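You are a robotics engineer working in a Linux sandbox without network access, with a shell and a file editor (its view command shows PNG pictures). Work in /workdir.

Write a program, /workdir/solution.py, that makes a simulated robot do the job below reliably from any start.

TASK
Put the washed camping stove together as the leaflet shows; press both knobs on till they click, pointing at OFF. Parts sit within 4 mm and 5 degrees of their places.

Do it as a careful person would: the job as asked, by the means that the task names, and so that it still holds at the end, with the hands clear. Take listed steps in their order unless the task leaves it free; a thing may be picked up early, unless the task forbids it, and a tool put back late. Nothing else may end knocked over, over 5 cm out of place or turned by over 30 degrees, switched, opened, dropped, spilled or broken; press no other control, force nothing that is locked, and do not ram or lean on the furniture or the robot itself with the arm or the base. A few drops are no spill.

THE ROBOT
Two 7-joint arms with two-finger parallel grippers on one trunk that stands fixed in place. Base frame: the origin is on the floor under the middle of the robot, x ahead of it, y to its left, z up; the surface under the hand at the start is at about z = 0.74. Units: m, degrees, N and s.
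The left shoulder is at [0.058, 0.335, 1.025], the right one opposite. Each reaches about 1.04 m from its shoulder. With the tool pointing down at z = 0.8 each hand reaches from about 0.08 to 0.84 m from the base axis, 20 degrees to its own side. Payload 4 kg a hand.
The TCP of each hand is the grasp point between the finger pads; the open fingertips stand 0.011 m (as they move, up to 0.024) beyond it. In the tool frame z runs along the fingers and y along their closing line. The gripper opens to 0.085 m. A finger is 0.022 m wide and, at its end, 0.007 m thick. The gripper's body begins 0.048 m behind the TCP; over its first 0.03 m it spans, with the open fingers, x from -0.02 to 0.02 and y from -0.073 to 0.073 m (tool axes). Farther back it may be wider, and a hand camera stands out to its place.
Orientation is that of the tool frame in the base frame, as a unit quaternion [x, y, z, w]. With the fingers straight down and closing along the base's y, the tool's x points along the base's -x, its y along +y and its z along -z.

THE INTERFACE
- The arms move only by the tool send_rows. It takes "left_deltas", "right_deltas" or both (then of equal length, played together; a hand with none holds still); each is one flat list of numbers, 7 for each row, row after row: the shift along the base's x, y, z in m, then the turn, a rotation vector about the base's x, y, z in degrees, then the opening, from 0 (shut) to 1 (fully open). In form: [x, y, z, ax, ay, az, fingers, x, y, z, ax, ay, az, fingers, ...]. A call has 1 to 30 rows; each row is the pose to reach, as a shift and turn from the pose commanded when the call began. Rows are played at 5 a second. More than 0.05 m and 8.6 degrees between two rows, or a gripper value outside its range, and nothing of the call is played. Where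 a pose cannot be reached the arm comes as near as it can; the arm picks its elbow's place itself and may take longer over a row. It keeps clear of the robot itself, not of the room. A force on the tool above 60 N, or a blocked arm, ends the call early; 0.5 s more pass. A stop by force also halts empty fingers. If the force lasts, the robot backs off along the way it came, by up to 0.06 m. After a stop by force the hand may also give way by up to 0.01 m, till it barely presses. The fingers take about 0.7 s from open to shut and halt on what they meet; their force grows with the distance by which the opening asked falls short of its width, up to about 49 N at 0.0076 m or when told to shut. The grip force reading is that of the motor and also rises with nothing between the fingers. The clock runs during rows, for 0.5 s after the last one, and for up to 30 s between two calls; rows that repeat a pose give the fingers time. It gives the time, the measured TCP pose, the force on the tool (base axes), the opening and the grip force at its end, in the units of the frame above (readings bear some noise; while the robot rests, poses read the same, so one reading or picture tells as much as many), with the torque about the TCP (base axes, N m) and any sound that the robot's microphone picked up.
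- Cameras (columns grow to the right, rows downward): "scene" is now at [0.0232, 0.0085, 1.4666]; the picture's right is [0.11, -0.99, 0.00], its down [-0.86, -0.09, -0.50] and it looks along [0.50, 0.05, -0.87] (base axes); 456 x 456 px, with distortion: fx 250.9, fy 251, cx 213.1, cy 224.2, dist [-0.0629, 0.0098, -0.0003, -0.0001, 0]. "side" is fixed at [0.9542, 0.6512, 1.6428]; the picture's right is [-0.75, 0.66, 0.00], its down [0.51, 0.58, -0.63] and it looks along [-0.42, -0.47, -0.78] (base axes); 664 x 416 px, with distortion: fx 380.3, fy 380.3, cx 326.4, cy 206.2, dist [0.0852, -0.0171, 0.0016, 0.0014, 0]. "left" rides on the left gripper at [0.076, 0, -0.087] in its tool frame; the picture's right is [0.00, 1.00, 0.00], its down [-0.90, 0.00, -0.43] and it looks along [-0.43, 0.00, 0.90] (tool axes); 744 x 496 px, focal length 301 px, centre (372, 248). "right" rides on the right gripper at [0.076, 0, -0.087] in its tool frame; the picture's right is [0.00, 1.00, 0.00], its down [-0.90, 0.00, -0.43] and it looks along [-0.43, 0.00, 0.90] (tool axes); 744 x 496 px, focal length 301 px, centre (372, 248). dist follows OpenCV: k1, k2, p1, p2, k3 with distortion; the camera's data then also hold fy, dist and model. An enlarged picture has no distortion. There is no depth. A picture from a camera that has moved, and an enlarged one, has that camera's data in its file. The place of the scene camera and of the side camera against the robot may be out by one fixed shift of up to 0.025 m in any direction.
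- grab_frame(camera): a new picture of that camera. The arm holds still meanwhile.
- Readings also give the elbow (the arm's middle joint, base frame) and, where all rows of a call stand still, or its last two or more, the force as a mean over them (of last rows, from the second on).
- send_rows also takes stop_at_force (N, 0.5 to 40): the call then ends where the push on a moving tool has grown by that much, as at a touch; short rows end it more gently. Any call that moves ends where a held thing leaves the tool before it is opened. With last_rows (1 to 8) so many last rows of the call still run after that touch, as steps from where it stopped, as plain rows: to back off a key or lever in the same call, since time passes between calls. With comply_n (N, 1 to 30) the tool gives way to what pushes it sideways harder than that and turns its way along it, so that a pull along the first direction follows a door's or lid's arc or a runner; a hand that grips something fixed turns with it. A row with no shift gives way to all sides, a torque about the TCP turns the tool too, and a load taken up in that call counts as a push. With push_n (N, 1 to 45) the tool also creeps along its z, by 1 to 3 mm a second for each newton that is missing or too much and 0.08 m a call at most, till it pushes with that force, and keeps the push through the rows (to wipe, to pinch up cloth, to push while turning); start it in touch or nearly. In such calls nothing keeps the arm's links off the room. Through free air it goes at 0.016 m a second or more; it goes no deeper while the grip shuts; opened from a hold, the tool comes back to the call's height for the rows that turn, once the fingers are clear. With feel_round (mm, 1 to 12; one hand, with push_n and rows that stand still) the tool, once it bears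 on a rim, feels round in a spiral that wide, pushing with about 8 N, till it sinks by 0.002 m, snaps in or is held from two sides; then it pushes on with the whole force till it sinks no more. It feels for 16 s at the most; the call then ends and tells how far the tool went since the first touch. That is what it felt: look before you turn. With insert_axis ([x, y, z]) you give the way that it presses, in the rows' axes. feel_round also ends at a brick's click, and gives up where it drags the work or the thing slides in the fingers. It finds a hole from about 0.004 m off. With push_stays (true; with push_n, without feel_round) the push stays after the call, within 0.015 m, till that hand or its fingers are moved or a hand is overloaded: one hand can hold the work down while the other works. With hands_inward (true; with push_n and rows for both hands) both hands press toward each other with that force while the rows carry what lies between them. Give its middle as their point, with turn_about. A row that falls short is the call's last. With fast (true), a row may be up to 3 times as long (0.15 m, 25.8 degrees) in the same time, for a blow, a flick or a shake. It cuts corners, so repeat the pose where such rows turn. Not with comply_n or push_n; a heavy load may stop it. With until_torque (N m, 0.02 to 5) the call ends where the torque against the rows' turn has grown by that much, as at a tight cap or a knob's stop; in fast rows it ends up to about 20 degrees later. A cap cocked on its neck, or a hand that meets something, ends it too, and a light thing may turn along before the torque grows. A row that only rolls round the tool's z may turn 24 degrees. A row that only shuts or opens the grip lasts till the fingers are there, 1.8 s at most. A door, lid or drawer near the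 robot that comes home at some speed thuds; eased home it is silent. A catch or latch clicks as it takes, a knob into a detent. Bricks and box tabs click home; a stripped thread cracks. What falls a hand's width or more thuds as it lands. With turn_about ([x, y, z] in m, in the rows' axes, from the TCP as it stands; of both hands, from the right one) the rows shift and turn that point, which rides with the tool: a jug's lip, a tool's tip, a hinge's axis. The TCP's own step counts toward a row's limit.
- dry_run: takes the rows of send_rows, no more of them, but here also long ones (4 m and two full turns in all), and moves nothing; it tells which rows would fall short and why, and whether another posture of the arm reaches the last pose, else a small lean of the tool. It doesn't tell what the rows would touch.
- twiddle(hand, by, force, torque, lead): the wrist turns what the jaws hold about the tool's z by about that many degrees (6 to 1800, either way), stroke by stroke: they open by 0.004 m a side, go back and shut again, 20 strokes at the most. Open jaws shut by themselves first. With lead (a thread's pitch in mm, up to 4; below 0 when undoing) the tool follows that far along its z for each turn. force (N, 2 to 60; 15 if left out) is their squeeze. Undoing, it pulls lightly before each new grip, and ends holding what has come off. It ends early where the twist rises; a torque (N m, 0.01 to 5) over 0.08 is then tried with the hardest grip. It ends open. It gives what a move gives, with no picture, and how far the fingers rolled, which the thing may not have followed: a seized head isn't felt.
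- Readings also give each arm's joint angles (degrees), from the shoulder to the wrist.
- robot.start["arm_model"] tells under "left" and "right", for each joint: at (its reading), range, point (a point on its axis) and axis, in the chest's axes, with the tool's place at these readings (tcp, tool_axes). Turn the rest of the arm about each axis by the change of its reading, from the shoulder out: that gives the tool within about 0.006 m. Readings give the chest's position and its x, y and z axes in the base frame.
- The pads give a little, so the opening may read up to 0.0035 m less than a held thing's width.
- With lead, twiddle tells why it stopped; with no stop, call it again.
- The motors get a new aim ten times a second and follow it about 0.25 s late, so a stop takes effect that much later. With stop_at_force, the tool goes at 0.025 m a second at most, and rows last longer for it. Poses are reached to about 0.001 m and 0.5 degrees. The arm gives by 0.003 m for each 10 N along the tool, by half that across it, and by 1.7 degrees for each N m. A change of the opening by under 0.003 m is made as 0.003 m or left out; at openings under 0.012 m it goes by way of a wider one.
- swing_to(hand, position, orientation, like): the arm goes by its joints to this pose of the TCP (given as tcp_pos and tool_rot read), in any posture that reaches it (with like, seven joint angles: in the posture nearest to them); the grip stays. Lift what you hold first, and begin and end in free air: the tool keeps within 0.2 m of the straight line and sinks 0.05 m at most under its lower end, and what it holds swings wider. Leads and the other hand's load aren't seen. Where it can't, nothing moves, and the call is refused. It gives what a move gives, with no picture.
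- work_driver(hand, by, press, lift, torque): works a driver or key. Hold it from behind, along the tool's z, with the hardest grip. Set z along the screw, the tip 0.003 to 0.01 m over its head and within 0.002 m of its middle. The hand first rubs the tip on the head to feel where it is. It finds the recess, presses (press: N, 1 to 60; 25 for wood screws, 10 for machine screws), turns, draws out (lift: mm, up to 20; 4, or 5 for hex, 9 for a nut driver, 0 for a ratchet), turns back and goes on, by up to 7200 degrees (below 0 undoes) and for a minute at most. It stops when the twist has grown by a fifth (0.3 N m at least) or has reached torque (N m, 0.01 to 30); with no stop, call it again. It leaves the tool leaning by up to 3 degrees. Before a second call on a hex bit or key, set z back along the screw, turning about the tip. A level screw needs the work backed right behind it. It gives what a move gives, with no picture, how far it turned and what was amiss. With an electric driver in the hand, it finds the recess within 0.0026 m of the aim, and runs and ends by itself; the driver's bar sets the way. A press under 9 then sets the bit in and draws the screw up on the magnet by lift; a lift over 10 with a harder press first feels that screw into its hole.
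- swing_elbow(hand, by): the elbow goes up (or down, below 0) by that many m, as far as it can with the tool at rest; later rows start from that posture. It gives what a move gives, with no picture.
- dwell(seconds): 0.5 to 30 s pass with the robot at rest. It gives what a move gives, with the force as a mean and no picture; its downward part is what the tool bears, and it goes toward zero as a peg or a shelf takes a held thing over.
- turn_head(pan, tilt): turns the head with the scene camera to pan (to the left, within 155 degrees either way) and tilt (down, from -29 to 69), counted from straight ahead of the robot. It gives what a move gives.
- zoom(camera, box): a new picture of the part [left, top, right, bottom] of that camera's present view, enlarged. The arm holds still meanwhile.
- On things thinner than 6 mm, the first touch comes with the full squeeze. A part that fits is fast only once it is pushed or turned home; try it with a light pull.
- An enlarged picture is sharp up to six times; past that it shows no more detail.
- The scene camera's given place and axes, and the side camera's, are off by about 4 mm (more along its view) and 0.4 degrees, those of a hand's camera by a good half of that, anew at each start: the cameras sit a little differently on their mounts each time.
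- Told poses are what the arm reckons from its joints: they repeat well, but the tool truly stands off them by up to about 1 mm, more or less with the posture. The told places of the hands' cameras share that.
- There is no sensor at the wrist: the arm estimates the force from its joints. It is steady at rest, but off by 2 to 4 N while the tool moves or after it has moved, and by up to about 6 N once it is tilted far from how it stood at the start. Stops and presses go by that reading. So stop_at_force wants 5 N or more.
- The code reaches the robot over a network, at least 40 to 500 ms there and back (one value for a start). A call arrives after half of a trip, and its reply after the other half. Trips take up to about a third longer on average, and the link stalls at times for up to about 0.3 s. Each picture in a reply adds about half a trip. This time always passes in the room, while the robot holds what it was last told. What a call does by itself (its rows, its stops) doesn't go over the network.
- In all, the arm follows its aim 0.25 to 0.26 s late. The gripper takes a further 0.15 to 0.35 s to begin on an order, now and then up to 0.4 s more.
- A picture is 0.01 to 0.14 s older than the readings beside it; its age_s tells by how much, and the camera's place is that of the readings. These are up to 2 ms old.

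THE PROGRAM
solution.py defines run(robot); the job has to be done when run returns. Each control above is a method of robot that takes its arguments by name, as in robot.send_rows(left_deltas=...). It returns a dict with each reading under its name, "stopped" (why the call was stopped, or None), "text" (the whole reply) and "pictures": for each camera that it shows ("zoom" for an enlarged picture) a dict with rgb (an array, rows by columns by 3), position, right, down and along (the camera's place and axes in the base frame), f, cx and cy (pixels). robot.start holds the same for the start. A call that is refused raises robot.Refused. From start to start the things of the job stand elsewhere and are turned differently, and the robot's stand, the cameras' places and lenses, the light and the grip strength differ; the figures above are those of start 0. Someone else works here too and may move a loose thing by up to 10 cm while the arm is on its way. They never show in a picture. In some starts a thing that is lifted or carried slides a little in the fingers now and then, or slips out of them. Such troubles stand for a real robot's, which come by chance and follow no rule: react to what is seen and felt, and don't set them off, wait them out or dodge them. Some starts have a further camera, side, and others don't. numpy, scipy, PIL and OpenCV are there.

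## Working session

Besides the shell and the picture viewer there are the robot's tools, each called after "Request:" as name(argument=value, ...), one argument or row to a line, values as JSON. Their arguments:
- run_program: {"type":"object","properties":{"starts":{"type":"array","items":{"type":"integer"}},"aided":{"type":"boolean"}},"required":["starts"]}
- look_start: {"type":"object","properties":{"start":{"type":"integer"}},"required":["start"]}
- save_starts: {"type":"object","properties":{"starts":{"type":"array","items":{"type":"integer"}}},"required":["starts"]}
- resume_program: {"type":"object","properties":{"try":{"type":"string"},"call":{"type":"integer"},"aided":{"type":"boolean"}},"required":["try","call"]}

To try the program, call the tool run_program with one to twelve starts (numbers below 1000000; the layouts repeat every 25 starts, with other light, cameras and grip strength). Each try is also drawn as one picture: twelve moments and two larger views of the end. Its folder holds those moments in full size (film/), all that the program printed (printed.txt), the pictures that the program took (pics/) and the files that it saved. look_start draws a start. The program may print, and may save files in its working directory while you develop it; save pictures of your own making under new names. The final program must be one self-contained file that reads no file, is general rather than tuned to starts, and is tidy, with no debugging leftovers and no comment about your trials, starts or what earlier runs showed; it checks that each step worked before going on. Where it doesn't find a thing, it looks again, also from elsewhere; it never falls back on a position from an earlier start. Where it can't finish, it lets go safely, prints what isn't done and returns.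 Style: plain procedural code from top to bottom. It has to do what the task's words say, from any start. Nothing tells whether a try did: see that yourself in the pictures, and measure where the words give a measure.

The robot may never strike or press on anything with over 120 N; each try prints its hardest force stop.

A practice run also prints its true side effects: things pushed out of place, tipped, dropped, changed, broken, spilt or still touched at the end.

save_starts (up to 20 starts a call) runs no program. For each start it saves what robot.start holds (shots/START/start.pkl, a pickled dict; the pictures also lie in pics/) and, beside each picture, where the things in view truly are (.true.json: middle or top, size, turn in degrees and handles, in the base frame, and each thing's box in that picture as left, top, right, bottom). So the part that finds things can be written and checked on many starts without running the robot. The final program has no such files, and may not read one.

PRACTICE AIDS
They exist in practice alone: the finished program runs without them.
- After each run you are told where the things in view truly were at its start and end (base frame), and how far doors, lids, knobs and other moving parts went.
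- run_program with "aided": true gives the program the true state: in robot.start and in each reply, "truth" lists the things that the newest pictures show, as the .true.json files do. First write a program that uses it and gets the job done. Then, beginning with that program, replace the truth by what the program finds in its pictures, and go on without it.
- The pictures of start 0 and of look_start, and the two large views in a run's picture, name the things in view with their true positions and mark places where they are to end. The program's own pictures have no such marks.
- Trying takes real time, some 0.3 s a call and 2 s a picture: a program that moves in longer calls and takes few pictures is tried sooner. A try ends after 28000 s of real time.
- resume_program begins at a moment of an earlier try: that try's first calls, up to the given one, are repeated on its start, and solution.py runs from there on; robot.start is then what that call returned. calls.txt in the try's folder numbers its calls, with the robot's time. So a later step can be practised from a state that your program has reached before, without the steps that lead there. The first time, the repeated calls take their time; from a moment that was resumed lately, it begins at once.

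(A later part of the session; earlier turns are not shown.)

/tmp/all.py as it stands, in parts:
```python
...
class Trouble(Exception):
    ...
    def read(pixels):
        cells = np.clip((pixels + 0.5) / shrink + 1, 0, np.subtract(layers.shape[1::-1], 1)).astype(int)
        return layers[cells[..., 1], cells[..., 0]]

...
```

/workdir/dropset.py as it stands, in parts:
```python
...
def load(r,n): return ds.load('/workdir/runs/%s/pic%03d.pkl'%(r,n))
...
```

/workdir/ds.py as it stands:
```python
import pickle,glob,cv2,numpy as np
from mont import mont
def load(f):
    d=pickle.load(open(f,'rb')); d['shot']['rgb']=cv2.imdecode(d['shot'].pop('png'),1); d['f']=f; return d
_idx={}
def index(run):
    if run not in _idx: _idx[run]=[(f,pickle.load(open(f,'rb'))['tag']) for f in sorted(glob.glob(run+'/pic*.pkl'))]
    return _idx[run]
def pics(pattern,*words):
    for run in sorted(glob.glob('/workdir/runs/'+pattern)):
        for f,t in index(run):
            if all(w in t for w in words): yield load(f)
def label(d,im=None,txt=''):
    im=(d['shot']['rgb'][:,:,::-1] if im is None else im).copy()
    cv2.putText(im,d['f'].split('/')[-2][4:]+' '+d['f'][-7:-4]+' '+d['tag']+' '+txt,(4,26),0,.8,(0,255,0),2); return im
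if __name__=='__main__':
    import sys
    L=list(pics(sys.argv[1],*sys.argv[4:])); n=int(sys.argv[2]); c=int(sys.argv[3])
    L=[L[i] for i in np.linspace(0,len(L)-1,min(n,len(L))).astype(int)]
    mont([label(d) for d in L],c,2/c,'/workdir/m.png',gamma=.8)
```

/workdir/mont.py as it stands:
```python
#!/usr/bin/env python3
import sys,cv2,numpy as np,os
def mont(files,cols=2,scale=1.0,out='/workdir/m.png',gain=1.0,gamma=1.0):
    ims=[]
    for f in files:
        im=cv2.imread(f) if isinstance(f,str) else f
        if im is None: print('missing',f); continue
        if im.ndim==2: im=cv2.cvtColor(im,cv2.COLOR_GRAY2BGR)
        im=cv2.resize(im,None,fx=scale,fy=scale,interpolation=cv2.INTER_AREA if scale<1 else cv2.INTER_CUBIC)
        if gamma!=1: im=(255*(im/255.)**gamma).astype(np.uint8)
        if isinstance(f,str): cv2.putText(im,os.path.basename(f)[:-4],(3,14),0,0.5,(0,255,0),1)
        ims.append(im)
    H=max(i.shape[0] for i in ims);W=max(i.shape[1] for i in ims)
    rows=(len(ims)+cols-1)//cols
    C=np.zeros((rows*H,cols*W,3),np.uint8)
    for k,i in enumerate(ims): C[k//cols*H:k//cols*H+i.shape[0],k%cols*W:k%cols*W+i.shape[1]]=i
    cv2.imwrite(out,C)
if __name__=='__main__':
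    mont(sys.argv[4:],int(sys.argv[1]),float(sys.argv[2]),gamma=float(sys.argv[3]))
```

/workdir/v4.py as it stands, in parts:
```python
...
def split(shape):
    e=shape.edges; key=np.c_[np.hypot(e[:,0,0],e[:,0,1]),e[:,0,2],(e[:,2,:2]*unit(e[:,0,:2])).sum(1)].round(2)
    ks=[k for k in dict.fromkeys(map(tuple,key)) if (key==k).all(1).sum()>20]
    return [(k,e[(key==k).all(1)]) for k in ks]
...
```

Request:
run_program(
  starts=[0,1,2,3,4,5,6,7,8,9],
  aided=true,
)

```text
start 0: the program ran to its end; ended at 617 s after 368 calls; force stops 0; side effects: none; picture: runs/026_start0/film.png
truly, at the start (base frame, m): drip ring middle [0.552, 0.363, 0.747], turned -95.0 degrees; large burner body middle [0.404, 0.31, 0.75], turned 148.0 degrees; large flame ring middle [0.458, 0.156, 0.748], turned -81.0 degrees; large burner cap middle [0.461, 0.53, 0.747], turned -128.0 degrees; pan support middle [0.717, 0.344, 0.768], turned -176.0 degrees; wind shield middle [0.75, 0.474, 0.786], turned -82.0 degrees; drip ring middle [0.498, -0.318, 0.747], turned -3.0 degrees; small burner body middle [0.479, -0.119, 0.75], turned -24.0 degrees; small flame ring middle [0.412, -0.05, 0.748], turned -4.0 degrees; small burner cap middle [0.539, -0.437, 0.747], turned 28.0 degrees; pan support middle [0.695, -0.25, 0.768], turned -70.0 degrees; wind shield middle [0.792, -0.402, 0.786], turned -112.0 degrees; stove knob middle [0.444, 0.078, 0.75], turned -54.0 degrees; stove knob middle [0.492, 0.005, 0.75], turned -142.0 degrees; camping stove middle [0.658, 0.05, 0.781], turned -90.0 degrees; shield stand middle [0.75, 0.474, 0.755], turned -82.0 degrees
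truly, at the end (base frame, m): drip ring middle [0.675, 0.144, 0.805], turned -114.0 degrees; large burner body middle [0.675, 0.145, 0.813], turned 128.0 degrees; large flame ring middle [0.675, 0.144, 0.825], turned -91.0 degrees; large burner cap middle [0.676, 0.144, 0.835], turned -178.0 degrees; pan support middle [0.675, 0.144, 0.826], turned -180.0 degrees; wind shield middle [0.665, 0.235, 0.84], turned -90.0 degrees; drip ring middle [0.674, -0.045, 0.805], turned 27.0 degrees; small burner body middle [0.674, -0.045, 0.813], turned -33.0 degrees; small flame ring middle [0.675, -0.044, 0.825], turned -34.0 degrees; small burner cap middle [0.675, -0.044, 0.835], turned 58.0 degrees; pan support middle [0.676, -0.044, 0.826], turned 0.0 degrees; wind shield middle [0.665, -0.136, 0.84], turned -90.0 degrees; stove knob middle [0.57, 0.082, 0.811], turned -90.0 degrees; stove knob middle [0.57, 0.018, 0.811], turned -90.0 degrees
The stove is put together.
END t=617 cpu=20

start 1: the program ran to its end; ended at 446 s after 240 calls; force stops 0; side effects: none; picture: runs/026_start1/film.png
truly, at the start (base frame, m): drip ring middle [0.632, 0.402, 0.747], turned -89.0 degrees; large burner body middle [0.563, 0.283, 0.75], turned -87.0 degrees; large flame ring middle [0.577, 0.206, 0.748], turned -94.0 degrees; large burner cap middle [0.613, 0.625, 0.747], turned -128.0 degrees; pan support middle [0.891, 0.411, 0.768], turned -10.0 degrees; wind shield middle [0.648, 0.493, 0.786], turned -90.0 degrees; drip ring middle [0.602, -0.218, 0.747], turned -77.0 degrees; small burner body middle [0.571, -0.082, 0.75], turned -50.0 degrees; small flame ring middle [0.524, 0.038, 0.748], turned 106.0 degrees; small burner cap middle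 [0.574, -0.387, 0.747], turned -180.0 degrees; pan support middle [0.795, -0.2, 0.768], turned -70.0 degrees; wind shield middle [0.749, -0.334, 0.786], turned -83.0 degrees; stove knob middle [0.607, 0.129, 0.75], turned 173.0 degrees; stove knob middle [0.59, 0.069, 0.75], turned -8.0 degrees; shield stand middle [0.749, -0.334, 0.755], turned -83.0 degrees; camping stove middle [0.758, 0.1, 0.781], turned -90.0 degrees
truly, at the end (base frame, m): drip ring middle [0.774, 0.194, 0.805], turned -138.0 degrees; large burner body middle [0.599, 0.371, 0.768], turned -120.0 degrees; large flame ring middle [0.577, 0.206, 0.748], turned -92.0 degrees; large burner cap middle [0.613, 0.625, 0.747], turned -128.0 degrees; pan support middle [0.891, 0.411, 0.768], turned -10.0 degrees; wind shield middle [0.648, 0.493, 0.786], turned -90.0 degrees; drip ring middle [0.774, 0.005, 0.805], turned -118.0 degrees; small burner body middle [0.571, -0.082, 0.75], turned -50.0 degrees; small flame ring middle [0.524, 0.038, 0.748], turned 106.0 degrees; small burner cap middle [0.574, -0.387, 0.747], turned -180.0 degrees; pan support middle [0.795, -0.2, 0.768], turned -70.0 degrees; wind shield middle [0.749, -0.334, 0.786], turned -83.0 degrees; stove knob middle [0.607, 0.129, 0.75], turned 173.0 degrees; stove knob middle [0.59, 0.069, 0.75], turned -8.0 degrees; shield stand middle [0.648, 0.493, 0.755], turned -90.0 degrees
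Not done: large burner body (left), small burner body (right), large flame ring (left), small flame ring (right), large burner cap (left), small burner cap (right), pan support (left), pan support (right), knob (left), knob (right), wind shield (left), wind shield (right)
END t=446 cpu=112

start 2: the program ran to its end; ended at 764 s after 468 calls; force stops 0; side effects: none; picture: runs/026_start2/film.png
truly, at the start (base frame, m): drip ring middle [0.621, 0.336, 0.747], turned -92.0 degrees; large burner body middle [0.485, -0.112, 0.75], turned -101.0 degrees; large flame ring middle [0.41, 0.168, 0.748], turned 65.0 degrees; large burner cap middle [0.511, 0.463, 0.747], turned -69.0 degrees; pan support middle [0.789, 0.31, 0.768], turned -99.0 degrees; wind shield middle [0.657, 0.467, 0.786], turned -67.0 degrees; drip ring middle [0.524, -0.324, 0.747], turned -171.0 degrees; small burner body middle [0.434, -0.183, 0.75], turned -86.0 degrees; small flame ring middle [0.417, 0.015, 0.748], turned 122.0 degrees; small burner cap middle [0.517, -0.552, 0.747], turned 42.0 degrees; pan support middle [0.695, -0.3, 0.768], turned -70.0 degrees; wind shield middle [0.575, -0.455, 0.786], turned -102.0 degrees; stove knob middle [0.5, 0.056, 0.75], turned 123.0 degrees; stove knob middle [0.494, -0.041, 0.75], turned -63.0 degrees; camping stove middle [0.657, 0.0, 0.781], turned -90.0 degrees; shield stand middle [0.657, 0.467, 0.755], turned -67.0 degrees
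truly, at the end (base frame, m): drip ring middle [0.674, 0.094, 0.805], turned -111.0 degrees; large burner body middle [0.674, 0.094, 0.813], turned -147.0 degrees; large flame ring middle [0.675, 0.094, 0.825], turned 45.0 degrees; large burner cap middle [0.676, 0.094, 0.835], turned -103.0 degrees; pan support middle [0.675, 0.094, 0.826], turned -180.0 degrees; wind shield middle [0.664, 0.186, 0.84], turned -90.0 degrees; drip ring middle [0.675, -0.094, 0.805], turned -150.0 degrees; small burner body middle [0.675, -0.095, 0.813], turned -85.0 degrees; small flame ring middle [0.674, -0.095, 0.825], turned 98.0 degrees; small burner cap middle [0.674, -0.094, 0.835], turned 92.0 degrees; pan support middle [0.675, -0.094, 0.826], turned 1.0 degrees; wind shield middle [0.663, -0.186, 0.84], turned -90.0 degrees; stove knob middle [0.57, 0.032, 0.811], turned -90.0 degrees; stove knob middle [0.57, -0.032, 0.811], turned -90.0 degrees; shield stand middle [0.575, -0.455, 0.755], turned -102.0 degrees
The stove is put together.
END t=764 cpu=33

start 3: the program ran to its end; ended at 696 s after 429 calls; force stops 0; side effects: none; picture: runs/026_start3/film.png
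truly, at the start (base frame, m): drip ring middle [0.556, 0.225, 0.747], turned -91.0 degrees; large burner body middle [0.515, 0.09, 0.75], turned -90.0 degrees; large flame ring middle [0.517, 0.011, 0.748], turned -106.0 degrees; large burner cap middle [0.488, 0.357, 0.747], turned -146.0 degrees; pan support middle [0.76, 0.197, 0.768], turned -167.0 degrees; wind shield middle [0.746, 0.358, 0.786], turned -66.0 degrees; drip ring middle [0.621, -0.437, 0.747], turned -28.0 degrees; small burner body middle [0.464, -0.356, 0.75], turned 111.0 degrees; small flame ring middle [0.536, -0.267, 0.748], turned -73.0 degrees; small burner cap middle [0.58, -0.577, 0.747], turned -149.0 degrees; pan support middle [0.837, -0.403, 0.768], turned 75.0 degrees; wind shield middle [0.776, -0.565, 0.786], turned -82.0 degrees; stove knob middle [0.493, -0.072, 0.75], turned 123.0 degrees; stove knob middle [0.554, -0.081, 0.75], turned -174.0 degrees
truly, at the end (base frame, m): drip ring middle [0.725, -0.005, 0.805], turned -62.0 degrees; large burner body middle [0.725, -0.005, 0.813], turned -80.0 degrees; large flame ring middle [0.725, -0.005, 0.825], turned -126.0 degrees; large burner cap middle [0.726, -0.006, 0.835], turned -176.0 degrees; pan support middle [0.726, -0.006, 0.826], turned -180.0 degrees; wind shield middle [0.714, 0.086, 0.84], turned -90.0 degrees; drip ring middle [0.725, -0.195, 0.805], turned 1.0 degrees; small burner body middle [0.724, -0.195, 0.813], turned 107.0 degrees; small flame ring middle [0.724, -0.194, 0.825], turned -73.0 degrees; small burner cap middle [0.724, -0.193, 0.835], turned -104.0 degrees; pan support middle [0.725, -0.193, 0.826], turned 90.0 degrees; wind shield middle [0.714, -0.287, 0.841], turned -90.0 degrees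; stove knob middle [0.62, -0.068, 0.811], turned -90.0 degrees; stove knob middle [0.62, -0.132, 0.811], turned -90.0 degrees
The stove is put together.
END t=696 cpu=26

start 4: the program ran to its end; ended at 1058 s after 539 calls; force stops 0; side effects: none; picture: runs/026_start4/film.png
truly, at the start (base frame, m): drip ring middle [0.509, 0.323, 0.747], turned 13.0 degrees; large burner body middle [0.449, 0.183, 0.75], turned -88.0 degrees; large flame ring middle [0.471, 0.085, 0.748], turned 0.0 degrees; large burner cap middle [0.53, 0.527, 0.747], turned 150.0 degrees; pan support middle [0.695, 0.297, 0.768], turned 176.0 degrees; wind shield middle [0.67, 0.428, 0.786], turned -91.0 degrees; drip ring middle [0.568, -0.296, 0.747], turned -114.0 degrees; small burner body middle [0.436, -0.198, 0.75], turned -95.0 degrees; small flame ring middle [0.464, -0.125, 0.748], turned -111.0 degrees; small burner cap middle [0.432, -0.377, 0.747], turned 1.0 degrees; pan support middle [0.764, -0.304, 0.768], turned -93.0 degrees; wind shield middle [0.721, -0.458, 0.786], turned -110.0 degrees; stove knob middle [0.475, 0.014, 0.75], turned -62.0 degrees; stove knob middle [0.469, -0.057, 0.75], turned 30.0 degrees; camping stove middle [0.657, 0.0, 0.781], turned -90.0 degrees; shield stand middle [0.67, 0.428, 0.755], turned -91.0 degrees
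truly, at the end (base frame, m): drip ring middle [0.674, 0.095, 0.805], turned -6.0 degrees; large burner body middle [0.674, 0.095, 0.813], turned -96.0 degrees; large flame ring middle [0.675, 0.095, 0.825], turned -145.0 degrees; large burner cap middle [0.53, 0.527, 0.747], turned 150.0 degrees; pan support middle [0.695, 0.297, 0.768], turned 176.0 degrees; wind shield middle [0.67, 0.428, 0.786], turned -91.0 degrees; drip ring middle [0.674, -0.094, 0.805], turned -115.0 degrees; small burner body middle [0.673, -0.095, 0.813], turned -95.0 degrees; small flame ring middle [0.468, -0.12, 0.748], turned -104.0 degrees; small burner cap middle [0.432, -0.377, 0.747], turned 1.0 degrees; pan support middle [0.764, -0.304, 0.768], turned -93.0 degrees; wind shield middle [0.721, -0.458, 0.786], turned -110.0 degrees; stove knob middle [0.475, 0.014, 0.75], turned -62.0 degrees; stove knob middle [0.469, -0.057, 0.75], turned 30.0 degrees
Not done: small flame ring (right), large burner cap (left), small burner cap (right), pan support (left), pan support (right), knob (left), knob (right), wind shield (left), wind shield (right)
END t=1058 cpu=34

start 5: the program ran to its end; ended at 693 s after 407 calls; force stops 0; side effects: none; picture: runs/026_start5/film.png
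truly, at the start (base frame, m): drip ring middle [0.419, 0.391, 0.747], turned 61.0 degrees; large burner body middle [0.472, 0.227, 0.75], turned -105.0 degrees; large flame ring middle [0.434, 0.061, 0.748], turned -85.0 degrees; large burner cap middle [0.57, 0.517, 0.747], turned -42.0 degrees; pan support middle [0.659, 0.252, 0.768], turned -111.0 degrees; wind shield middle [0.642, 0.395, 0.786], turned -90.0 degrees; drip ring middle [0.452, -0.347, 0.747], turned -64.0 degrees; small burner body middle [0.506, -0.596, 0.75], turned 152.0 degrees; small flame ring middle [0.4, -0.148, 0.748], turned -94.0 degrees; small burner cap middle [0.717, -0.564, 0.747], turned -9.0 degrees; pan support middle [0.645, -0.35, 0.768], turned -70.0 degrees; wind shield middle [0.582, -0.476, 0.786], turned -88.0 degrees; stove knob middle [0.396, -0.019, 0.75], turned 29.0 degrees; stove knob middle [0.432, -0.08, 0.75], turned -34.0 degrees; camping stove middle [0.607, -0.05, 0.781], turned -90.0 degrees; shield stand middle [0.582, -0.476, 0.755], turned -88.0 degrees
truly, at the end (base frame, m): drip ring middle [0.624, 0.045, 0.805], turned 1.0 degrees; large burner body middle [0.624, 0.044, 0.813], turned -125.0 degrees; large flame ring middle [0.625, 0.045, 0.825], turned -95.0 degrees; large burner cap middle [0.626, 0.044, 0.835], turned -87.0 degrees; pan support middle [0.625, 0.043, 0.826], turned 180.0 degrees; wind shield middle [0.642, 0.395, 0.786], turned -90.0 degrees; drip ring middle [0.624, -0.144, 0.805], turned -47.0 degrees; small burner body middle [0.624, -0.145, 0.813], turned -158.0 degrees; small flame ring middle [0.624, -0.145, 0.825], turned -104.0 degrees; small burner cap middle [0.624, -0.144, 0.835], turned 31.0 degrees; pan support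 middle [0.624, -0.145, 0.826], turned 0.0 degrees; wind shield middle [0.582, -0.476, 0.786], turned -88.0 degrees; stove knob middle [0.41, -0.357, 0.756], turned -151.0 degrees; stove knob middle [0.432, -0.08, 0.75], turned -34.0 degrees; shield stand middle [0.582, -0.476, 0.755], turned -88.0 degrees
Not done: knob (left), knob (right), wind shield (left), wind shield (right)
END t=693 cpu=78

start 6: the program ran to its end; ended at 423 s after 239 calls; force stops 0; side effects: none; picture: runs/026_start6/film.png
truly, at the start (base frame, m): drip ring middle [0.485, 0.294, 0.747], turned -91.0 degrees; large burner body middle [0.489, 0.189, 0.75], turned -96.0 degrees; large flame ring middle [0.443, 0.104, 0.748], turned -90.0 degrees; large burner cap middle [0.491, 0.428, 0.747], turned -67.0 degrees; pan support middle [0.695, 0.3, 0.768], turned -110.0 degrees; wind shield middle [0.684, 0.458, 0.786], turned -93.0 degrees; drip ring middle [0.475, -0.281, 0.747], turned 14.0 degrees; small burner body middle [0.596, -0.481, 0.75], turned 95.0 degrees; small flame ring middle [0.488, -0.142, 0.748], turned 120.0 degrees; small burner cap middle [0.44, -0.442, 0.747], turned 137.0 degrees; pan support middle [0.695, -0.3, 0.768], turned -70.0 degrees; wind shield middle [0.754, -0.451, 0.786], turned -77.0 degrees; stove knob middle [0.467, 0.038, 0.75], turned 154.0 degrees; stove knob middle [0.498, -0.075, 0.75], turned -76.0 degrees; camping stove middle [0.657, 0.0, 0.781], turned -90.0 degrees; shield stand middle [0.684, 0.458, 0.755], turned -93.0 degrees
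truly, at the end (base frame, m): drip ring middle [0.674, 0.094, 0.805], turned -91.0 degrees; large burner body middle [0.674, 0.095, 0.813], turned -96.0 degrees; large flame ring middle [0.443, 0.104, 0.748], turned -90.0 degrees; large burner cap middle [0.491, 0.428, 0.747], turned -67.0 degrees; pan support middle [0.695, 0.3, 0.768], turned -110.0 degrees; wind shield middle [0.684, 0.458, 0.786], turned -93.0 degrees; drip ring middle [0.674, -0.095, 0.805], turned 22.0 degrees; small burner body middle [0.584, -0.46, 0.76], turned 137.0 degrees; small flame ring middle [0.488, -0.142, 0.748], turned 120.0 degrees; small burner cap middle [0.44, -0.442, 0.747], turned 137.0 degrees; pan support middle [0.695, -0.3, 0.768], turned -70.0 degrees; wind shield middle [0.754, -0.451, 0.786], turned -77.0 degrees; stove knob middle [0.467, 0.038, 0.75], turned 154.0 degrees; stove knob middle [0.498, -0.075, 0.75], turned -76.0 degrees
Not done: small burner body (right), large flame ring (left), small flame ring (right), large burner cap (left), small burner cap (right), pan support (left), pan support (right), knob (left), knob (right), wind shield (left), wind shield (right)
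END t=422 cpu=119

start 7: the program ran to its end; ended at 960 s after 596 calls; force stops 0; side effects: none; picture: runs/026_start7/film.png
truly, at the start (base frame, m): drip ring middle [0.48, 0.343, 0.747], turned -109.0 degrees; large burner body middle [0.534, 0.154, 0.75], turned -88.0 degrees; large flame ring middle [0.473, 0.002, 0.748], turned -110.0 degrees; large burner cap middle [0.646, 0.434, 0.747], turned -134.0 degrees; pan support middle [0.695, 0.2, 0.768], turned -110.0 degrees; wind shield middle [0.655, 0.325, 0.786], turned -90.0 degrees; drip ring middle [0.531, -0.386, 0.747], turned -88.0 degrees; small burner body middle [0.424, -0.361, 0.75], turned 50.0 degrees; small flame ring middle [0.486, -0.277, 0.748], turned -98.0 degrees; small burner cap middle [0.411, -0.458, 0.747], turned -64.0 degrees; pan support middle [0.695, -0.4, 0.768], turned -70.0 degrees; wind shield middle [0.71, -0.56, 0.786], turned -70.0 degrees; stove knob middle [0.442, -0.077, 0.75], turned 99.0 degrees; stove knob middle [0.475, -0.184, 0.75], turned 145.0 degrees; camping stove middle [0.657, -0.1, 0.781], turned -90.0 degrees; shield stand middle [0.655, 0.325, 0.755], turned -90.0 degrees
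truly, at the end (base frame, m): drip ring middle [0.674, -0.005, 0.805], turned -154.0 degrees; large burner body middle [0.674, -0.005, 0.813], turned -98.0 degrees; large flame ring middle [0.675, -0.005, 0.825], turned -120.0 degrees; large burner cap middle [0.676, -0.005, 0.835], turned -175.0 degrees; pan support middle [0.676, -0.005, 0.826], turned -180.0 degrees; wind shield middle [0.414, 0.218, 0.741], turned 44.0 degrees; drip ring middle [0.674, -0.195, 0.805], turned -79.0 degrees; small burner body middle [0.674, -0.194, 0.813], turned 60.0 degrees; small flame ring middle [0.674, -0.194, 0.825], turned -86.0 degrees; small burner cap middle [0.675, -0.193, 0.835], turned -34.0 degrees; pan support middle [0.674, -0.194, 0.826], turned -90.0 degrees; wind shield middle [0.71, -0.56, 0.786], turned -70.0 degrees; stove knob middle [0.57, -0.132, 0.811], turned -90.0 degrees; stove knob middle [0.57, -0.068, 0.811], turned -90.0 degrees
Not done: wind shield (left), wind shield (right)
END t=960 cpu=75

start 8: the program ran to its end; ended at 794 s after 405 calls; force stops 0; side effects: none; picture: runs/026_start8/film.png
truly, at the start (base frame, m): drip ring middle [0.558, 0.352, 0.747], turned 77.0 degrees; large burner body middle [0.503, 0.237, 0.75], turned -97.0 degrees; large flame ring middle [0.494, 0.153, 0.748], turned -94.0 degrees; large burner cap middle [0.562, 0.6, 0.747], turned -86.0 degrees; pan support middle [0.798, 0.336, 0.768], turned -180.0 degrees; wind shield middle [0.63, 0.493, 0.786], turned -99.0 degrees; drip ring middle [0.517, -0.317, 0.747], turned 25.0 degrees; small burner body middle [0.585, -0.479, 0.75], turned 174.0 degrees; small flame ring middle [0.547, -0.141, 0.748], turned -128.0 degrees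; small burner cap middle [0.464, -0.155, 0.747], turned -76.0 degrees; pan support middle [0.742, -0.253, 0.768], turned -69.0 degrees; wind shield middle [0.705, -0.375, 0.786], turned -90.0 degrees; stove knob middle [0.528, 0.065, 0.75], turned -105.0 degrees; stove knob middle [0.523, 0.0, 0.75], turned 91.0 degrees; shield stand middle [0.63, 0.493, 0.755], turned -99.0 degrees; camping stove middle [0.708, 0.05, 0.781], turned -90.0 degrees
truly, at the end (base frame, m): drip ring middle [0.725, 0.144, 0.805], turned 48.0 degrees; large burner body middle [0.724, 0.145, 0.813], turned -106.0 degrees; large flame ring middle [0.725, 0.145, 0.825], turned -95.0 degrees; large burner cap middle [0.725, 0.145, 0.835], turned -141.0 degrees; pan support middle [0.725, 0.146, 0.826], turned -180.0 degrees; wind shield middle [0.714, 0.236, 0.84], turned -90.0 degrees; drip ring middle [0.724, -0.044, 0.805], turned 82.0 degrees; small burner body middle [0.723, -0.045, 0.813], turned -146.0 degrees; small flame ring middle [0.724, -0.045, 0.825], turned -114.0 degrees; small burner cap middle [0.723, -0.045, 0.835], turned -76.0 degrees; pan support middle [0.723, -0.045, 0.826], turned 0.0 degrees; wind shield middle [0.714, -0.136, 0.84], turned -90.0 degrees; stove knob middle [0.62, 0.082, 0.811], turned -90.0 degrees; stove knob middle [0.62, 0.018, 0.811], turned -90.0 degrees; shield stand middle [0.625, 0.494, 0.755], turned -99.0 degrees
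The stove is put together.
END t=794 cpu=28

start 9: the program ran to its end; ended at 689 s after 453 calls; force stops 0; side effects: none; picture: runs/026_start9/film.png
truly, at the start (base frame, m): drip ring middle [0.555, 0.175, 0.747], turned -91.0 degrees; large burner body middle [0.403, 0.107, 0.75], turned 130.0 degrees; large flame ring middle [0.47, -0.007, 0.748], turned -81.0 degrees; large burner cap middle [0.602, 0.454, 0.747], turned -61.0 degrees; pan support middle [0.726, 0.207, 0.768], turned -97.0 degrees; wind shield middle [0.623, 0.328, 0.786], turned -93.0 degrees; drip ring middle [0.491, -0.389, 0.747], turned 103.0 degrees; small burner body middle [0.423, -0.276, 0.75], turned 153.0 degrees; small flame ring middle [0.471, -0.201, 0.748], turned -95.0 degrees; small burner cap middle [0.548, -0.505, 0.747], turned -59.0 degrees; pan support middle [0.695, -0.4, 0.768], turned -70.0 degrees; wind shield middle [0.72, -0.546, 0.786], turned -90.0 degrees; stove knob middle [0.457, -0.089, 0.75], turned 99.0 degrees; stove knob middle [0.426, -0.141, 0.75], turned 173.0 degrees; camping stove middle [0.657, -0.1, 0.781], turned -90.0 degrees; shield stand middle [0.623, 0.328, 0.755], turned -93.0 degrees
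truly, at the end (base frame, m): drip ring middle [0.674, -0.006, 0.805], turned -121.0 degrees; large burner body middle [0.675, -0.005, 0.813], turned 140.0 degrees; large flame ring middle [0.675, -0.005, 0.825], turned -91.0 degrees; large burner cap middle [0.676, -0.005, 0.835], turned 177.0 degrees; pan support middle [0.676, -0.005, 0.826], turned -90.0 degrees; wind shield middle [0.665, 0.086, 0.84], turned -90.0 degrees; drip ring middle [0.675, -0.195, 0.805], turned 113.0 degrees; small burner body middle [0.674, -0.195, 0.813], turned 152.0 degrees; small flame ring middle [0.675, -0.194, 0.825], turned -101.0 degrees; small burner cap middle [0.675, -0.194, 0.835], turned -28.0 degrees; pan support middle [0.675, -0.194, 0.826], turned 0.0 degrees; wind shield middle [0.665, -0.286, 0.84], turned -90.0 degrees; stove knob middle [0.57, -0.068, 0.811], turned -90.0 degrees; stove knob middle [0.57, -0.132, 0.811], turned -90.0 degrees
The stove is put together.
END t=689 cpu=29
```

```bash
cd /workdir; cat > rep2.py <<'E'
import sys,glob,re
N=int(sys.argv[1])
for run in [r for p in sys.argv[2:] for r in sorted(glob.glob('/workdir/runs/'+p))]:
    L=open(run+'/log.txt').read().split('\n'); print('#####',run.split('/')[-1],[l[:40] for l in L if l.startswith(('END','Not done','Trace'))])
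    eps=[];cur=None
    for l in L:
        if l.startswith('DROP') or (cur is None and l.startswith('The ') and not l.startswith('The stove is')):
            cur=[]; eps.append(cur)
        if cur is not None:
            cur.append(l)
            if l.startswith('  check') and ' ok ' in l and any(x.startswith('  down in put_on_seat') for x in cur[-6:]): cur=None
    for e in eps:
        out=[]
        for l in e:
            w=l.split()
            if not w or w[0] in('--','seat','[heard:','pressed','END') or 'held thing' in l or (w[0]=='check' and ' ok ' in l) : continue
            if w[0]=='found': l='found '+w[1]+(' MISSING' if 'MISSING' in l else '')
            if w[0] in('low','hand','check'): l=' '.join(w[:3 if w[0]!='check' else 12])+' '+(re.findall(r"err .*",l) or [''])[0]
            if w[0]=='==': l='== '+l.split(' t=')[-1]
            if w[0]=='The': l='! '+l.split('): ')[-1]
            out.append(re.sub(r' +',' ',re.sub(r"array|np.float64|[()']|yaw \S+ ",'',l.strip())).replace('[ ','[')[:110])
        easy=sum(o.startswith(('==','!','confirm')) for o in out)<=4 and not any('stray' in o for o in out)
        print('  ',out[0],'-> easy' if easy else '')
        if not easy:
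            for o in out[1:N]: print('       ',o)
E
python3 rep2.py 14 '026*'
```

```text
##### 026_start0 ['END t=617 cpu=20']
   ! it is not where it was -> easy
   found #073 -> easy
##### 026_start1 ['Not done: large burner body (left), smal', 'END t=446 cpu=112']
   DROP large burner body left [-98. 125. 55.] 
        found #025 MISSING
        tumbled large burner body err [-1.6 0. -0.6] tilt 163.3/162
        confirm #027 q0.92 stray [-219. 160. -37.] err [-1.7 -1. -6.2] tilt 164.2/162
        == 124 left, lean 0, cost 45.3 TILT 164 goal 180
        confirm #028 q0.87 stray [-218. 161. -32.] err [-0.7 -0.2 -1.1] tilt 162.1/162
        low #028 q0.56 err [-0.7 -0.2 -1.1] tilt 162.1/162
        down in put_on_table True [0.1 -0.3 -0.8] F [0.8, 1.0, 0.2]
        found #031 MISSING
        tumbled large burner body err [-0.5 0. -0.4] tilt 177.6/180
        confirm #033 q0.90 stray [-203. 259. -38.] err [-0.3 0.7 0.5] tilt 172.5/180
        == 158 left, lean 25, cost 24.9 TILT 172 goal 75
        confirm #034 q0.88 stray [-203. 260. -39.] err [0. -0.4 -0.6] tilt 179.6/180
        low #034 q0.57 err [0. -0.4 -0.6] tilt 179.6/180
##### 026_start2 ['END t=764 cpu=33']
   DROP large flame ring left [-76. 120. 55.] 
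        found #033 MISSING
        tumbled large flame ring err [-0.7 -0.5 0.3] tilt 3.0/0
        confirm #035 q0.83 stray [-109. 130. 1.] err [-0.2 -0.1 1. ] tilt 0.6/0
        == 185 left, lean 0, cost 0.2 TILT 1 goal 0
        confirm #036 q0.84 stray [-109. 131. 0.] err [-0.2 0.2 0.3] tilt 0.5/0
        low #036 q0.55 err [-0.2 0.2 0.3] tilt 0.5/0
        down in put_on_table True [0.9 -0.3 0.2] F [-0.5, -0.5, 4.6]
        found #039
        confirm #041 q0.86 stands [-202. 300. -58.] err [0.1 -0.7 0.1] tilt 0.0/0
        == 217 left, lean 0, cost 0.1
        confirm #044 q0.92 stands [-202. 300. -58.] err [-0.4 -0.9 0.2] tilt 0.0/0
        low #044 q0.92 err [-0.4 -0.9 0.2] tilt 0.0/0
        hand #045 q0.90 err [-0.3 -0.2 -0.7] tilt 0.2/0
   found #055 -> easy
   DROP pan support left [64. 298. 66.] -> easy
   DROP knob left [-104. 32. 21.] 
        found #085 MISSING
        tumbled knob err [-0.2 0.2 1.6] tilt 4.9/0
        confirm #087 q0.92 stray [-104. 32. 2.] err [-1. -1.5 -1.4] tilt 3.7/0
        == 508 left, lean 0, cost 0.4 TILT 4 goal 0
        confirm #088 q0.90 stray [-104. 32. 3.] err [-1.2 -0.6 -1. ] tilt 4.1/0
        low #088 q0.62 err [-1.2 -0.6 -1. ] tilt 4.1/0
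        down in put_on_table True [0.5 -0.3 -0.1] F [-1.1, 0.6, 0.8]
        found #091
        confirm #093 q0.96 stands [-202. 320. -58.] err [0. -0.4 0.6] tilt 0.0/0
        == 544 left, lean 0, cost 0.5
        confirm #097 q0.97 stands [-201. 320. -57.] err [0.5 -0.5 1.1] tilt 0.0/0
        low #097 q0.97 err [0.5 -0.5 1.1] tilt 0.0/0
        hand #098 q0.93 err [-0.2 -0.5 0.6] tilt 0.5/0
   found #113 -> easy
##### 026_start3 ['END t=696 cpu=26']
   ! it is not where it was -> easy
   DROP small burner body right [-259. -256. 56.] -> easy
   DROP small burner cap right [-111. -336. 66.] 
        found #069
        confirm #071 q0.96 stands [-194. -467. -58.] err [1. 0.6 0.8] tilt 0.0/0
        == 354 right, lean 5, cost 0.6
        confirm #072 q0.82 stray [-196. -467. -40.] err [-0.4 0.4 3.9] tilt 179.8/0
        low #072 q0.82 err [-0.4 0.4 3.9] tilt 179.8/0
        == 358 None TILT 180 goal None
        ! no hand can take it where it lies
        found #075
        confirm #077 q0.95 stands [-195. -467. -58.] err [0.2 0.4 0.6] tilt 0.0/0
        == 371 right, lean 5, cost 0.6
        confirm #078 q0.97 stands [-196. -467. -58.] err [-0.6 0.4 1. ] tilt 0.0/0
        low #078 q0.97 err [-0.6 0.4 1. ] tilt 0.0/0
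        hand #079 q0.92 err [-1.1 0. 0.8] tilt 0.3/1
##### 026_start4 ['Not done: small flame ring (right), larg', 'END t=1058 cpu=34']
   DROP large burner body left [-225. 183. 56.] -> easy
   ! it is not where it was -> easy
   DROP large flame ring left [-197. 174. 55.] 
        found #045
        confirm #047 q0.85 stray [-232. 133. -44.] err [-0.1 -1.2 -1.8] tilt 176.4/180
        == 300 right, lean 15, cost 28.3 TILT 176 goal 75
        confirm #048 q0.83 stray [-232. 133. -43.] err [-0.1 -0.4 -0.9] tilt 179.8/180
        low #048 q0.82 err [-0.1 -0.4 -0.9] tilt 179.8/180
        down in put_on_table False [0.3 -0.8 18.7] F [0.8, 0.9, 0.5]
        found #051
        confirm #053 q0.86 stands [-220. 322. -58.] err [-0.6 -0.7 0.2] tilt 0.0/0
        == 358 left, lean 0, cost 0.1
        confirm #054 q0.93 stands [-220. 322. -58.] err [-0.4 -0.3 0.2] tilt 0.0/0
        low #054 q0.93 err [-0.4 -0.3 0.2] tilt 0.0/0
        hand #055 q0.92 err [0.1 -0.6 1. ] tilt 0.6/0
        down in put_on_seat True [0.4 -0. 0.7] F [0.7, 1.0, -0.1]
   DROP small flame ring right [-210. -125. 61.] 
        found #061
        confirm #063 q0.87 stands [-208. -126. -58.] err [-0.6 0.8 0.1] tilt 0.0/0
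        == 432 right, lean 0, cost 0.1
        confirm #064 q0.94 stands [-208. -126. -58.] err [-0.4 0.7 -0. ] tilt 0.0/0
        low #064 q0.94 err [-0.4 0.7 -0. ] tilt 0.0/0
        hand #065 q0.93 err [0. -0.4 -0.2] tilt 0.5/0
        ! the right arm fell short of its goal
        down in put_on_table True [0.5 0.3 0.1] F [-0.3, 1.7, 2.0]
        found #069
        confirm #071 q0.89 stands [-208. -126. -58.] err [-0.3 -0.2 0.1] tilt 0.0/0
        == 488 right, lean 0, cost 0.1
        confirm #074 q0.94 stands [-208. -126. -58.] err [0. -0.3 -0.1] tilt 0.0/0
        low #074 q0.94 err [0. -0.3 -0.1] tilt 0.0/0
##### 026_start5 ['Not done: knob (left), knob (right), win', 'END t=693 cpu=78']
   DROP drip ring right [-172. -298. 39.] 
        found #021
        confirm #023 q0.99 stands [-174. -296. -59.] err [-1. 0.4 -0.6] tilt 0.0/0
        == 94 right, lean 0, cost 0.0
        ! it is not where it was
        found #028
        confirm #030 q0.99 stands [-125. -332. -59.] err [-1. 0.6 -0.5] tilt 0.0/0
        == 113 right, lean 0, cost 0.0
        low #032 q0.97 err [-0.8 0.1 0. ] tilt 0.0/0
        hand #033 q0.96 err [-1. -0.1 0.1] tilt 0.2/0
        down in put_on_seat True [0. -0.1 0. ] F [-0.2, -1.5, 1.0]
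   DROP large burner cap left [-52. 568. 43.] 
        found #055
        confirm #057 q0.95 stands [-66. 586. -58.] err [-0.3 -0.1 0.1] tilt 0.0/0
        == 294 left, lean 0, cost 0.0
        confirm #058 q0.84 stray [-65. 587. -42.] err [0. 0.1 1.5] tilt 174.2/0
        low #058 q0.84 err [0. 0.1 1.5] tilt 174.2/0
        == 299 None TILT 174 goal None
        ! no hand can take it where it lies
        found #061
        confirm #063 q0.80 stray [-66. 588. -38.] err [-0.4 1.4 5.6] tilt 173.9/0
        tumbled large burner cap err [0.1 0.1 -1.7] tilt 2.6/0
        confirm #065 q0.95 stands [-66. 586. -58.] err [-0.1 -0.1 0.3] tilt 0.0/0
        == 315 left, lean 0, cost 0.0
        confirm #066 q0.84 stray [-65. 587. -42.] err [0.5 0.2 1.9] tilt 174.9/0
   DROP knob left [-227. 31. 45.] 
        found #097 MISSING
        tumbled knob err [-1.1 -0.5 -2.6] tilt 178.8/180
        confirm #099 q0.84 stray [-253. -7. -35.] err [-0.3 -1.9 1.4] tilt 176.3/180
        == 508 left, lean 35, cost 29.4 TILT 176 goal 75
        confirm #100 q0.92 stray [-251. -7. -36.] err [1.9 -1.1 0.8] tilt 179.4/180
        low #100 q0.76 err [1.9 -1.1 0.8] tilt 179.4/180
        down in put_on_table True [0.5 -0. 0.2] F [-1.0, 1.6, 0.8]
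        found #103
        confirm #105 q0.77 stray [-201. -315. -40.] err [-2. -1.2 -8.1] tilt 175.7/90
        tumbled knob err [-91.2 125.9 4. ] tilt 74.3/90
        confirm #107 q0.59 stray [-300. -184. -35.] err [-91.1 128.3 5.4] tilt 98.4/90
        tumbled knob err [59.6 -109.6 22.5] tilt 104.6/0
        confirm #109 q0.71 stray [-149. -138. -30.] err [52.1 -108.8 16.9] tilt 94.9/0
##### 026_start6 ['Not done: small burner body (right), lar', 'END t=422 cpu=119']
   DROP drip ring left [-190. 295. 39.] -> easy
   DROP small burner body right [-72. -418. 56.] 
        found #035 MISSING
        tumbled small burner body err [54.3 166.4 -0.5] tilt 90.4/90
        confirm #037 q0.65 stray [-43. -291. -39.] err [55.2 166.2 -1.7] tilt 95.9/90
        tumbled small burner body err [53.8 165. -0.9] tilt 90.3/90
        confirm #039 q0.68 stray [-43. -290. -38.] err [55.5 167. -1.3] tilt 95.6/90
        == 191 None TILT 96 goal None
        ! no hand can take it where it lies
        found #042 MISSING
        tumbled small burner body err [90.6 263. 4.9] tilt 69.5/90
        confirm #044 q0.89 stray [3. -183. -29.] err [92.1 265.4 6.1] tilt 107.5/90
        == 206 None TILT 107 goal None
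        ! no hand can take it where it lies
        found #047 MISSING
##### 026_start7 ['Not done: wind shield (left), wind shiel', 'END t=960 cpu=75']
   DROP drip ring left [-50. 258. 55.] 
        found #017
        confirm #019 q0.83 stands [-78. 314. -58.] err [1.4 -2.8 -5.1] tilt 0.0/5
        == 65 left, lean 0, cost 0.5
        low #021 q0.70 err [0.7 -6. -5.2] tilt 0.0/5
        down in take True [-0.2 0.3 8.5] F [-0.2, -1.6, 1.3]
        ! the fingers missed it
        found #024
        confirm #026 q0.82 stands [-78. 313. -58.] err [1.5 -2.4 -5.2] tilt 0.0/5
        == 90 left, lean 0, cost 0.5
        low #027 q0.70 err [-1.9 -7.1 -5.2] tilt 0.0/5
        down in take True [0.6 0.2 8.2] F [-1.7, -0.1, -0.7]
        ! the fingers missed it
        found #030
   DROP small flame ring right [-188. -177. 43.] -> easy
   DROP pan support left [23. 299. 66.] -> easy
   DROP pan support right [12. -172. 80.] 
        found #086 MISSING
        tumbled pan support err [-0. 0.8 0.6] tilt 43.3/43
        confirm #088 q0.86 stray [77. -175. -13.] err [-0.3 0.3 -0.5] tilt 43.2/43
        == 436 right, lean 55, cost 34.7 TILT 43 goal 0
        confirm #089 q0.87 stray [77. -175. -12.] err [0.5 0.6 -0. ] tilt 43.1/43
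        low #089 q0.87 err [0.5 0.6 -0. ] tilt 43.1/43
        down in put_on_table True [0.9 0.1 0.1] F [1.7, 3.2, 0.6]
        found #092
        confirm #094 q0.91 stands [-122. -339. -58.] err [-0.7 0.1 -0.2] tilt 0.0/0
        == 474 right, lean 0, cost 0.2
        low #097 q0.90 err [-0.5 0.4 0. ] tilt 0.0/0
        hand #098 q0.84 err [-0.6 0.8 -0.1] tilt 0.5/1
        down in put_on_seat True [-0.3 -0.1 0.4] F [-0.1, -0.5, -1.6]
   DROP knob left [-215. 18. 79.] -> easy
   ! it is not where it was 
        found #115 MISSING
        tumbled knob err [-0.1 -0.8 0.1] tilt 175.8/180
        confirm #117 q0.84 stray [-271. 20. -35.] err [1.2 0.3 1.5] tilt 178.5/180
        == 641 right, lean 35, cost 29.7 TILT 179 goal 75
        confirm #118 q0.92 stray [-272. 21. -37.] err [0.1 1. -0.1] tilt 179.8/180
        low #118 q0.70 err [0.1 1. -0.1] tilt 179.8/180
   DROP knob right [-253. -24. 108.] -> easy
   DROP wind shield left [-36. 332. 80.] 
        found #132
        confirm #134 q0.41 stands [-18. 425. -54.] err [42.4 106.5 45.5] tilt 0.0/90
        tumbled wind shield err [67.4 -123.3 41.5] tilt 176.2/90
        confirm #136 q0.68 stray [6. 201. 28.] err [66.6 -119.8 42.7] tilt 176.9/90
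        tumbled wind shield err [65.6 -122.6 47.4] tilt 9.6/90
        confirm #138 q0.84 stray [-4. 185. -50.] err [62.4 -125.4 48.6] tilt 13.6/90
        == 779 None TILT 14 goal None
        ! no hand can take it where it lies
        found #141
        confirm #143 q0.90 stands [-17. 426. -54.] err [43. 108.1 45.4] tilt 0.0/90
        == 790 left, lean 5, cost 0.7
        low #144 q0.87 err [41.9 107.4 45.3] tilt 0.0/90
        ! the fingers missed it
##### 026_start8 ['END t=794 cpu=28']
   DROP large burner body left [-221. 189. 56.] -> easy
   ! it is not where it was -> easy
   DROP pan support left [46. 223. 67.] -> easy
   DROP wind shield left [-93. 444. 80.] 
        found #087
        confirm #089 q0.78 stands [-99. 441. -54.] err [0.9 -3.3 -0.5] tilt 0.0/2
        tumbled wind shield err [-1.4 14.9 -1.2] tilt 155.8/2
        confirm #091 q0.42 stray [-104. 441. 25.] err [-3.3 12.6 -3.7] tilt 158.8/2
        tumbled wind shield err [47.2 -223. -5.3] tilt 152.7/2
        confirm #093 q0.39 stray [-46. 234. 24.] err [49.2 -227.7 -4. ] tilt 155.1/2
        == 692 left, lean 5, cost 0.9
        low #094 q0.84 err [0.4 0.9 -0.7] tilt 0.0/2
        hand #094 q0.84 err [39. -232.4 132.7] tilt 0.3/2
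        down in put_on_seat True [0.3 0.2 -0.3] F [-0.4, 0.8, 1.1]
##### 026_start9 ['END t=689 cpu=29']
   DROP large flame ring left [-203. 92. 40.] -> easy
   DROP small flame ring right [-202. -101. 60.] -> easy
   DROP large burner cap left [-67. 441. 61.] 
        found #053
        confirm #055 q0.77 stands [-71. 463. -58.] err [-0.3 -1.6 -9.5] tilt 0.0/31
        tumbled large burner cap err [-0.7 0.6 -0.7] tilt 32.4/31
        confirm #057 q0.93 stray [-71. 461. -48.] err [-0.7 0.3 -0.4] tilt 30.5/31
        == 280 left, lean 0, cost 0.8 TILT 31 goal 0
        confirm #058 q0.91 stray [-70. 459. -47.] err [0.6 -2.2 0.4] tilt 28.2/31
        low #058 q0.73 err [0.6 -2.2 0.4] tilt 28.2/31
        down in put_on_table True [-0.3 0.6 -0.3] F [0.9, 0.1, 2.1]
        found #061
        confirm #063 q0.97 stands [-203. 299. -58.] err [-0.9 -0.6 0.4] tilt 0.0/0
        == 314 left, lean 10, cost 1.3
        confirm #064 q0.95 stands [-203. 300. -57.] err [-0.5 -0.2 1. ] tilt 0.0/0
        low #064 q0.95 err [-0.5 -0.2 1. ] tilt 0.0/0
   DROP pan support left [34. 244. 67.] -> easy
   DROP knob left [-218. 11. 45.] -> easy
```

```bash
cd /workdir; python3 rep2.py 60 '026_start1' | sed -n '17,40p'; python3 - <<'E'
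from vt import *
L=[ds.load('runs/026_start%d/pic%03d.pkl'%a) for a in ((6,33),(6,34),(6,35),(5,102),(5,103),(5,105),(7,132),(7,143),(7,19))]
mont([ds.label(d) for d in L],3,0.66,gamma=.7)
E
```

```text
        found #037 MISSING
        tumbled large burner body err [44. -124.2 -2.6] tilt 103.5/90
        confirm #039 q0.80 stray [-128. 147. -32.] err [36.8 -123.7 -1.5] tilt 87.3/90
        tumbled large burner body err [43.2 -177.2 -2.9] tilt 105.3/90
        confirm #041 q0.69 stray [-149. 93. -38.] err [35.9 -177.5 -8.3] tilt 93.8/90
        == 208 left, lean 30, cost 10.4 TILT 87 goal 0
        confirm #042 q0.45 stray [-127. 146. -31.] err [37.9 -124.7 -3.2] tilt 103.5/90
        ! it is not where it was
        found #045 MISSING
        tumbled large burner body err [36.7 -267.4 3.9] tilt 92.6/90
        confirm #047 q0.85 stray [-128. 7. -25.] err [36.6 -263.8 5.3] tilt 85.6/90
        == 232 left, lean 10, cost 4.3 TILT 86 goal 0
        confirm #048 q0.34 stray [-143. 7. -26.] err [41.5 -263.8 3.5] tilt 95.0/90
        ! it is not where it was
        found #051 MISSING
        tumbled large burner body err [42.2 -169. 1.9] tilt 79.6/90
        confirm #053 q0.69 stray [-148. 100. -30.] err [36.8 -170.8 -0.1] tilt 90.4/90
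        tumbled large burner body err [129.7 -75.5 10.3] tilt 72.2/90
        confirm #055 q0.47 stray [-48. 188. -23.] err [127.9 -72.6 7.3] tilt 89.1/90
        == 262 None TILT 90 goal None
        ! no hand can take it where it lies
        found #058 MISSING
        tumbled large burner body err [162.1 -75.8 6.9] tilt 104.5/90
        confirm #060 q0.53 stray [-9. 187. -24.] err [164.1 -74.3 4.9] tilt 93.3/90
```

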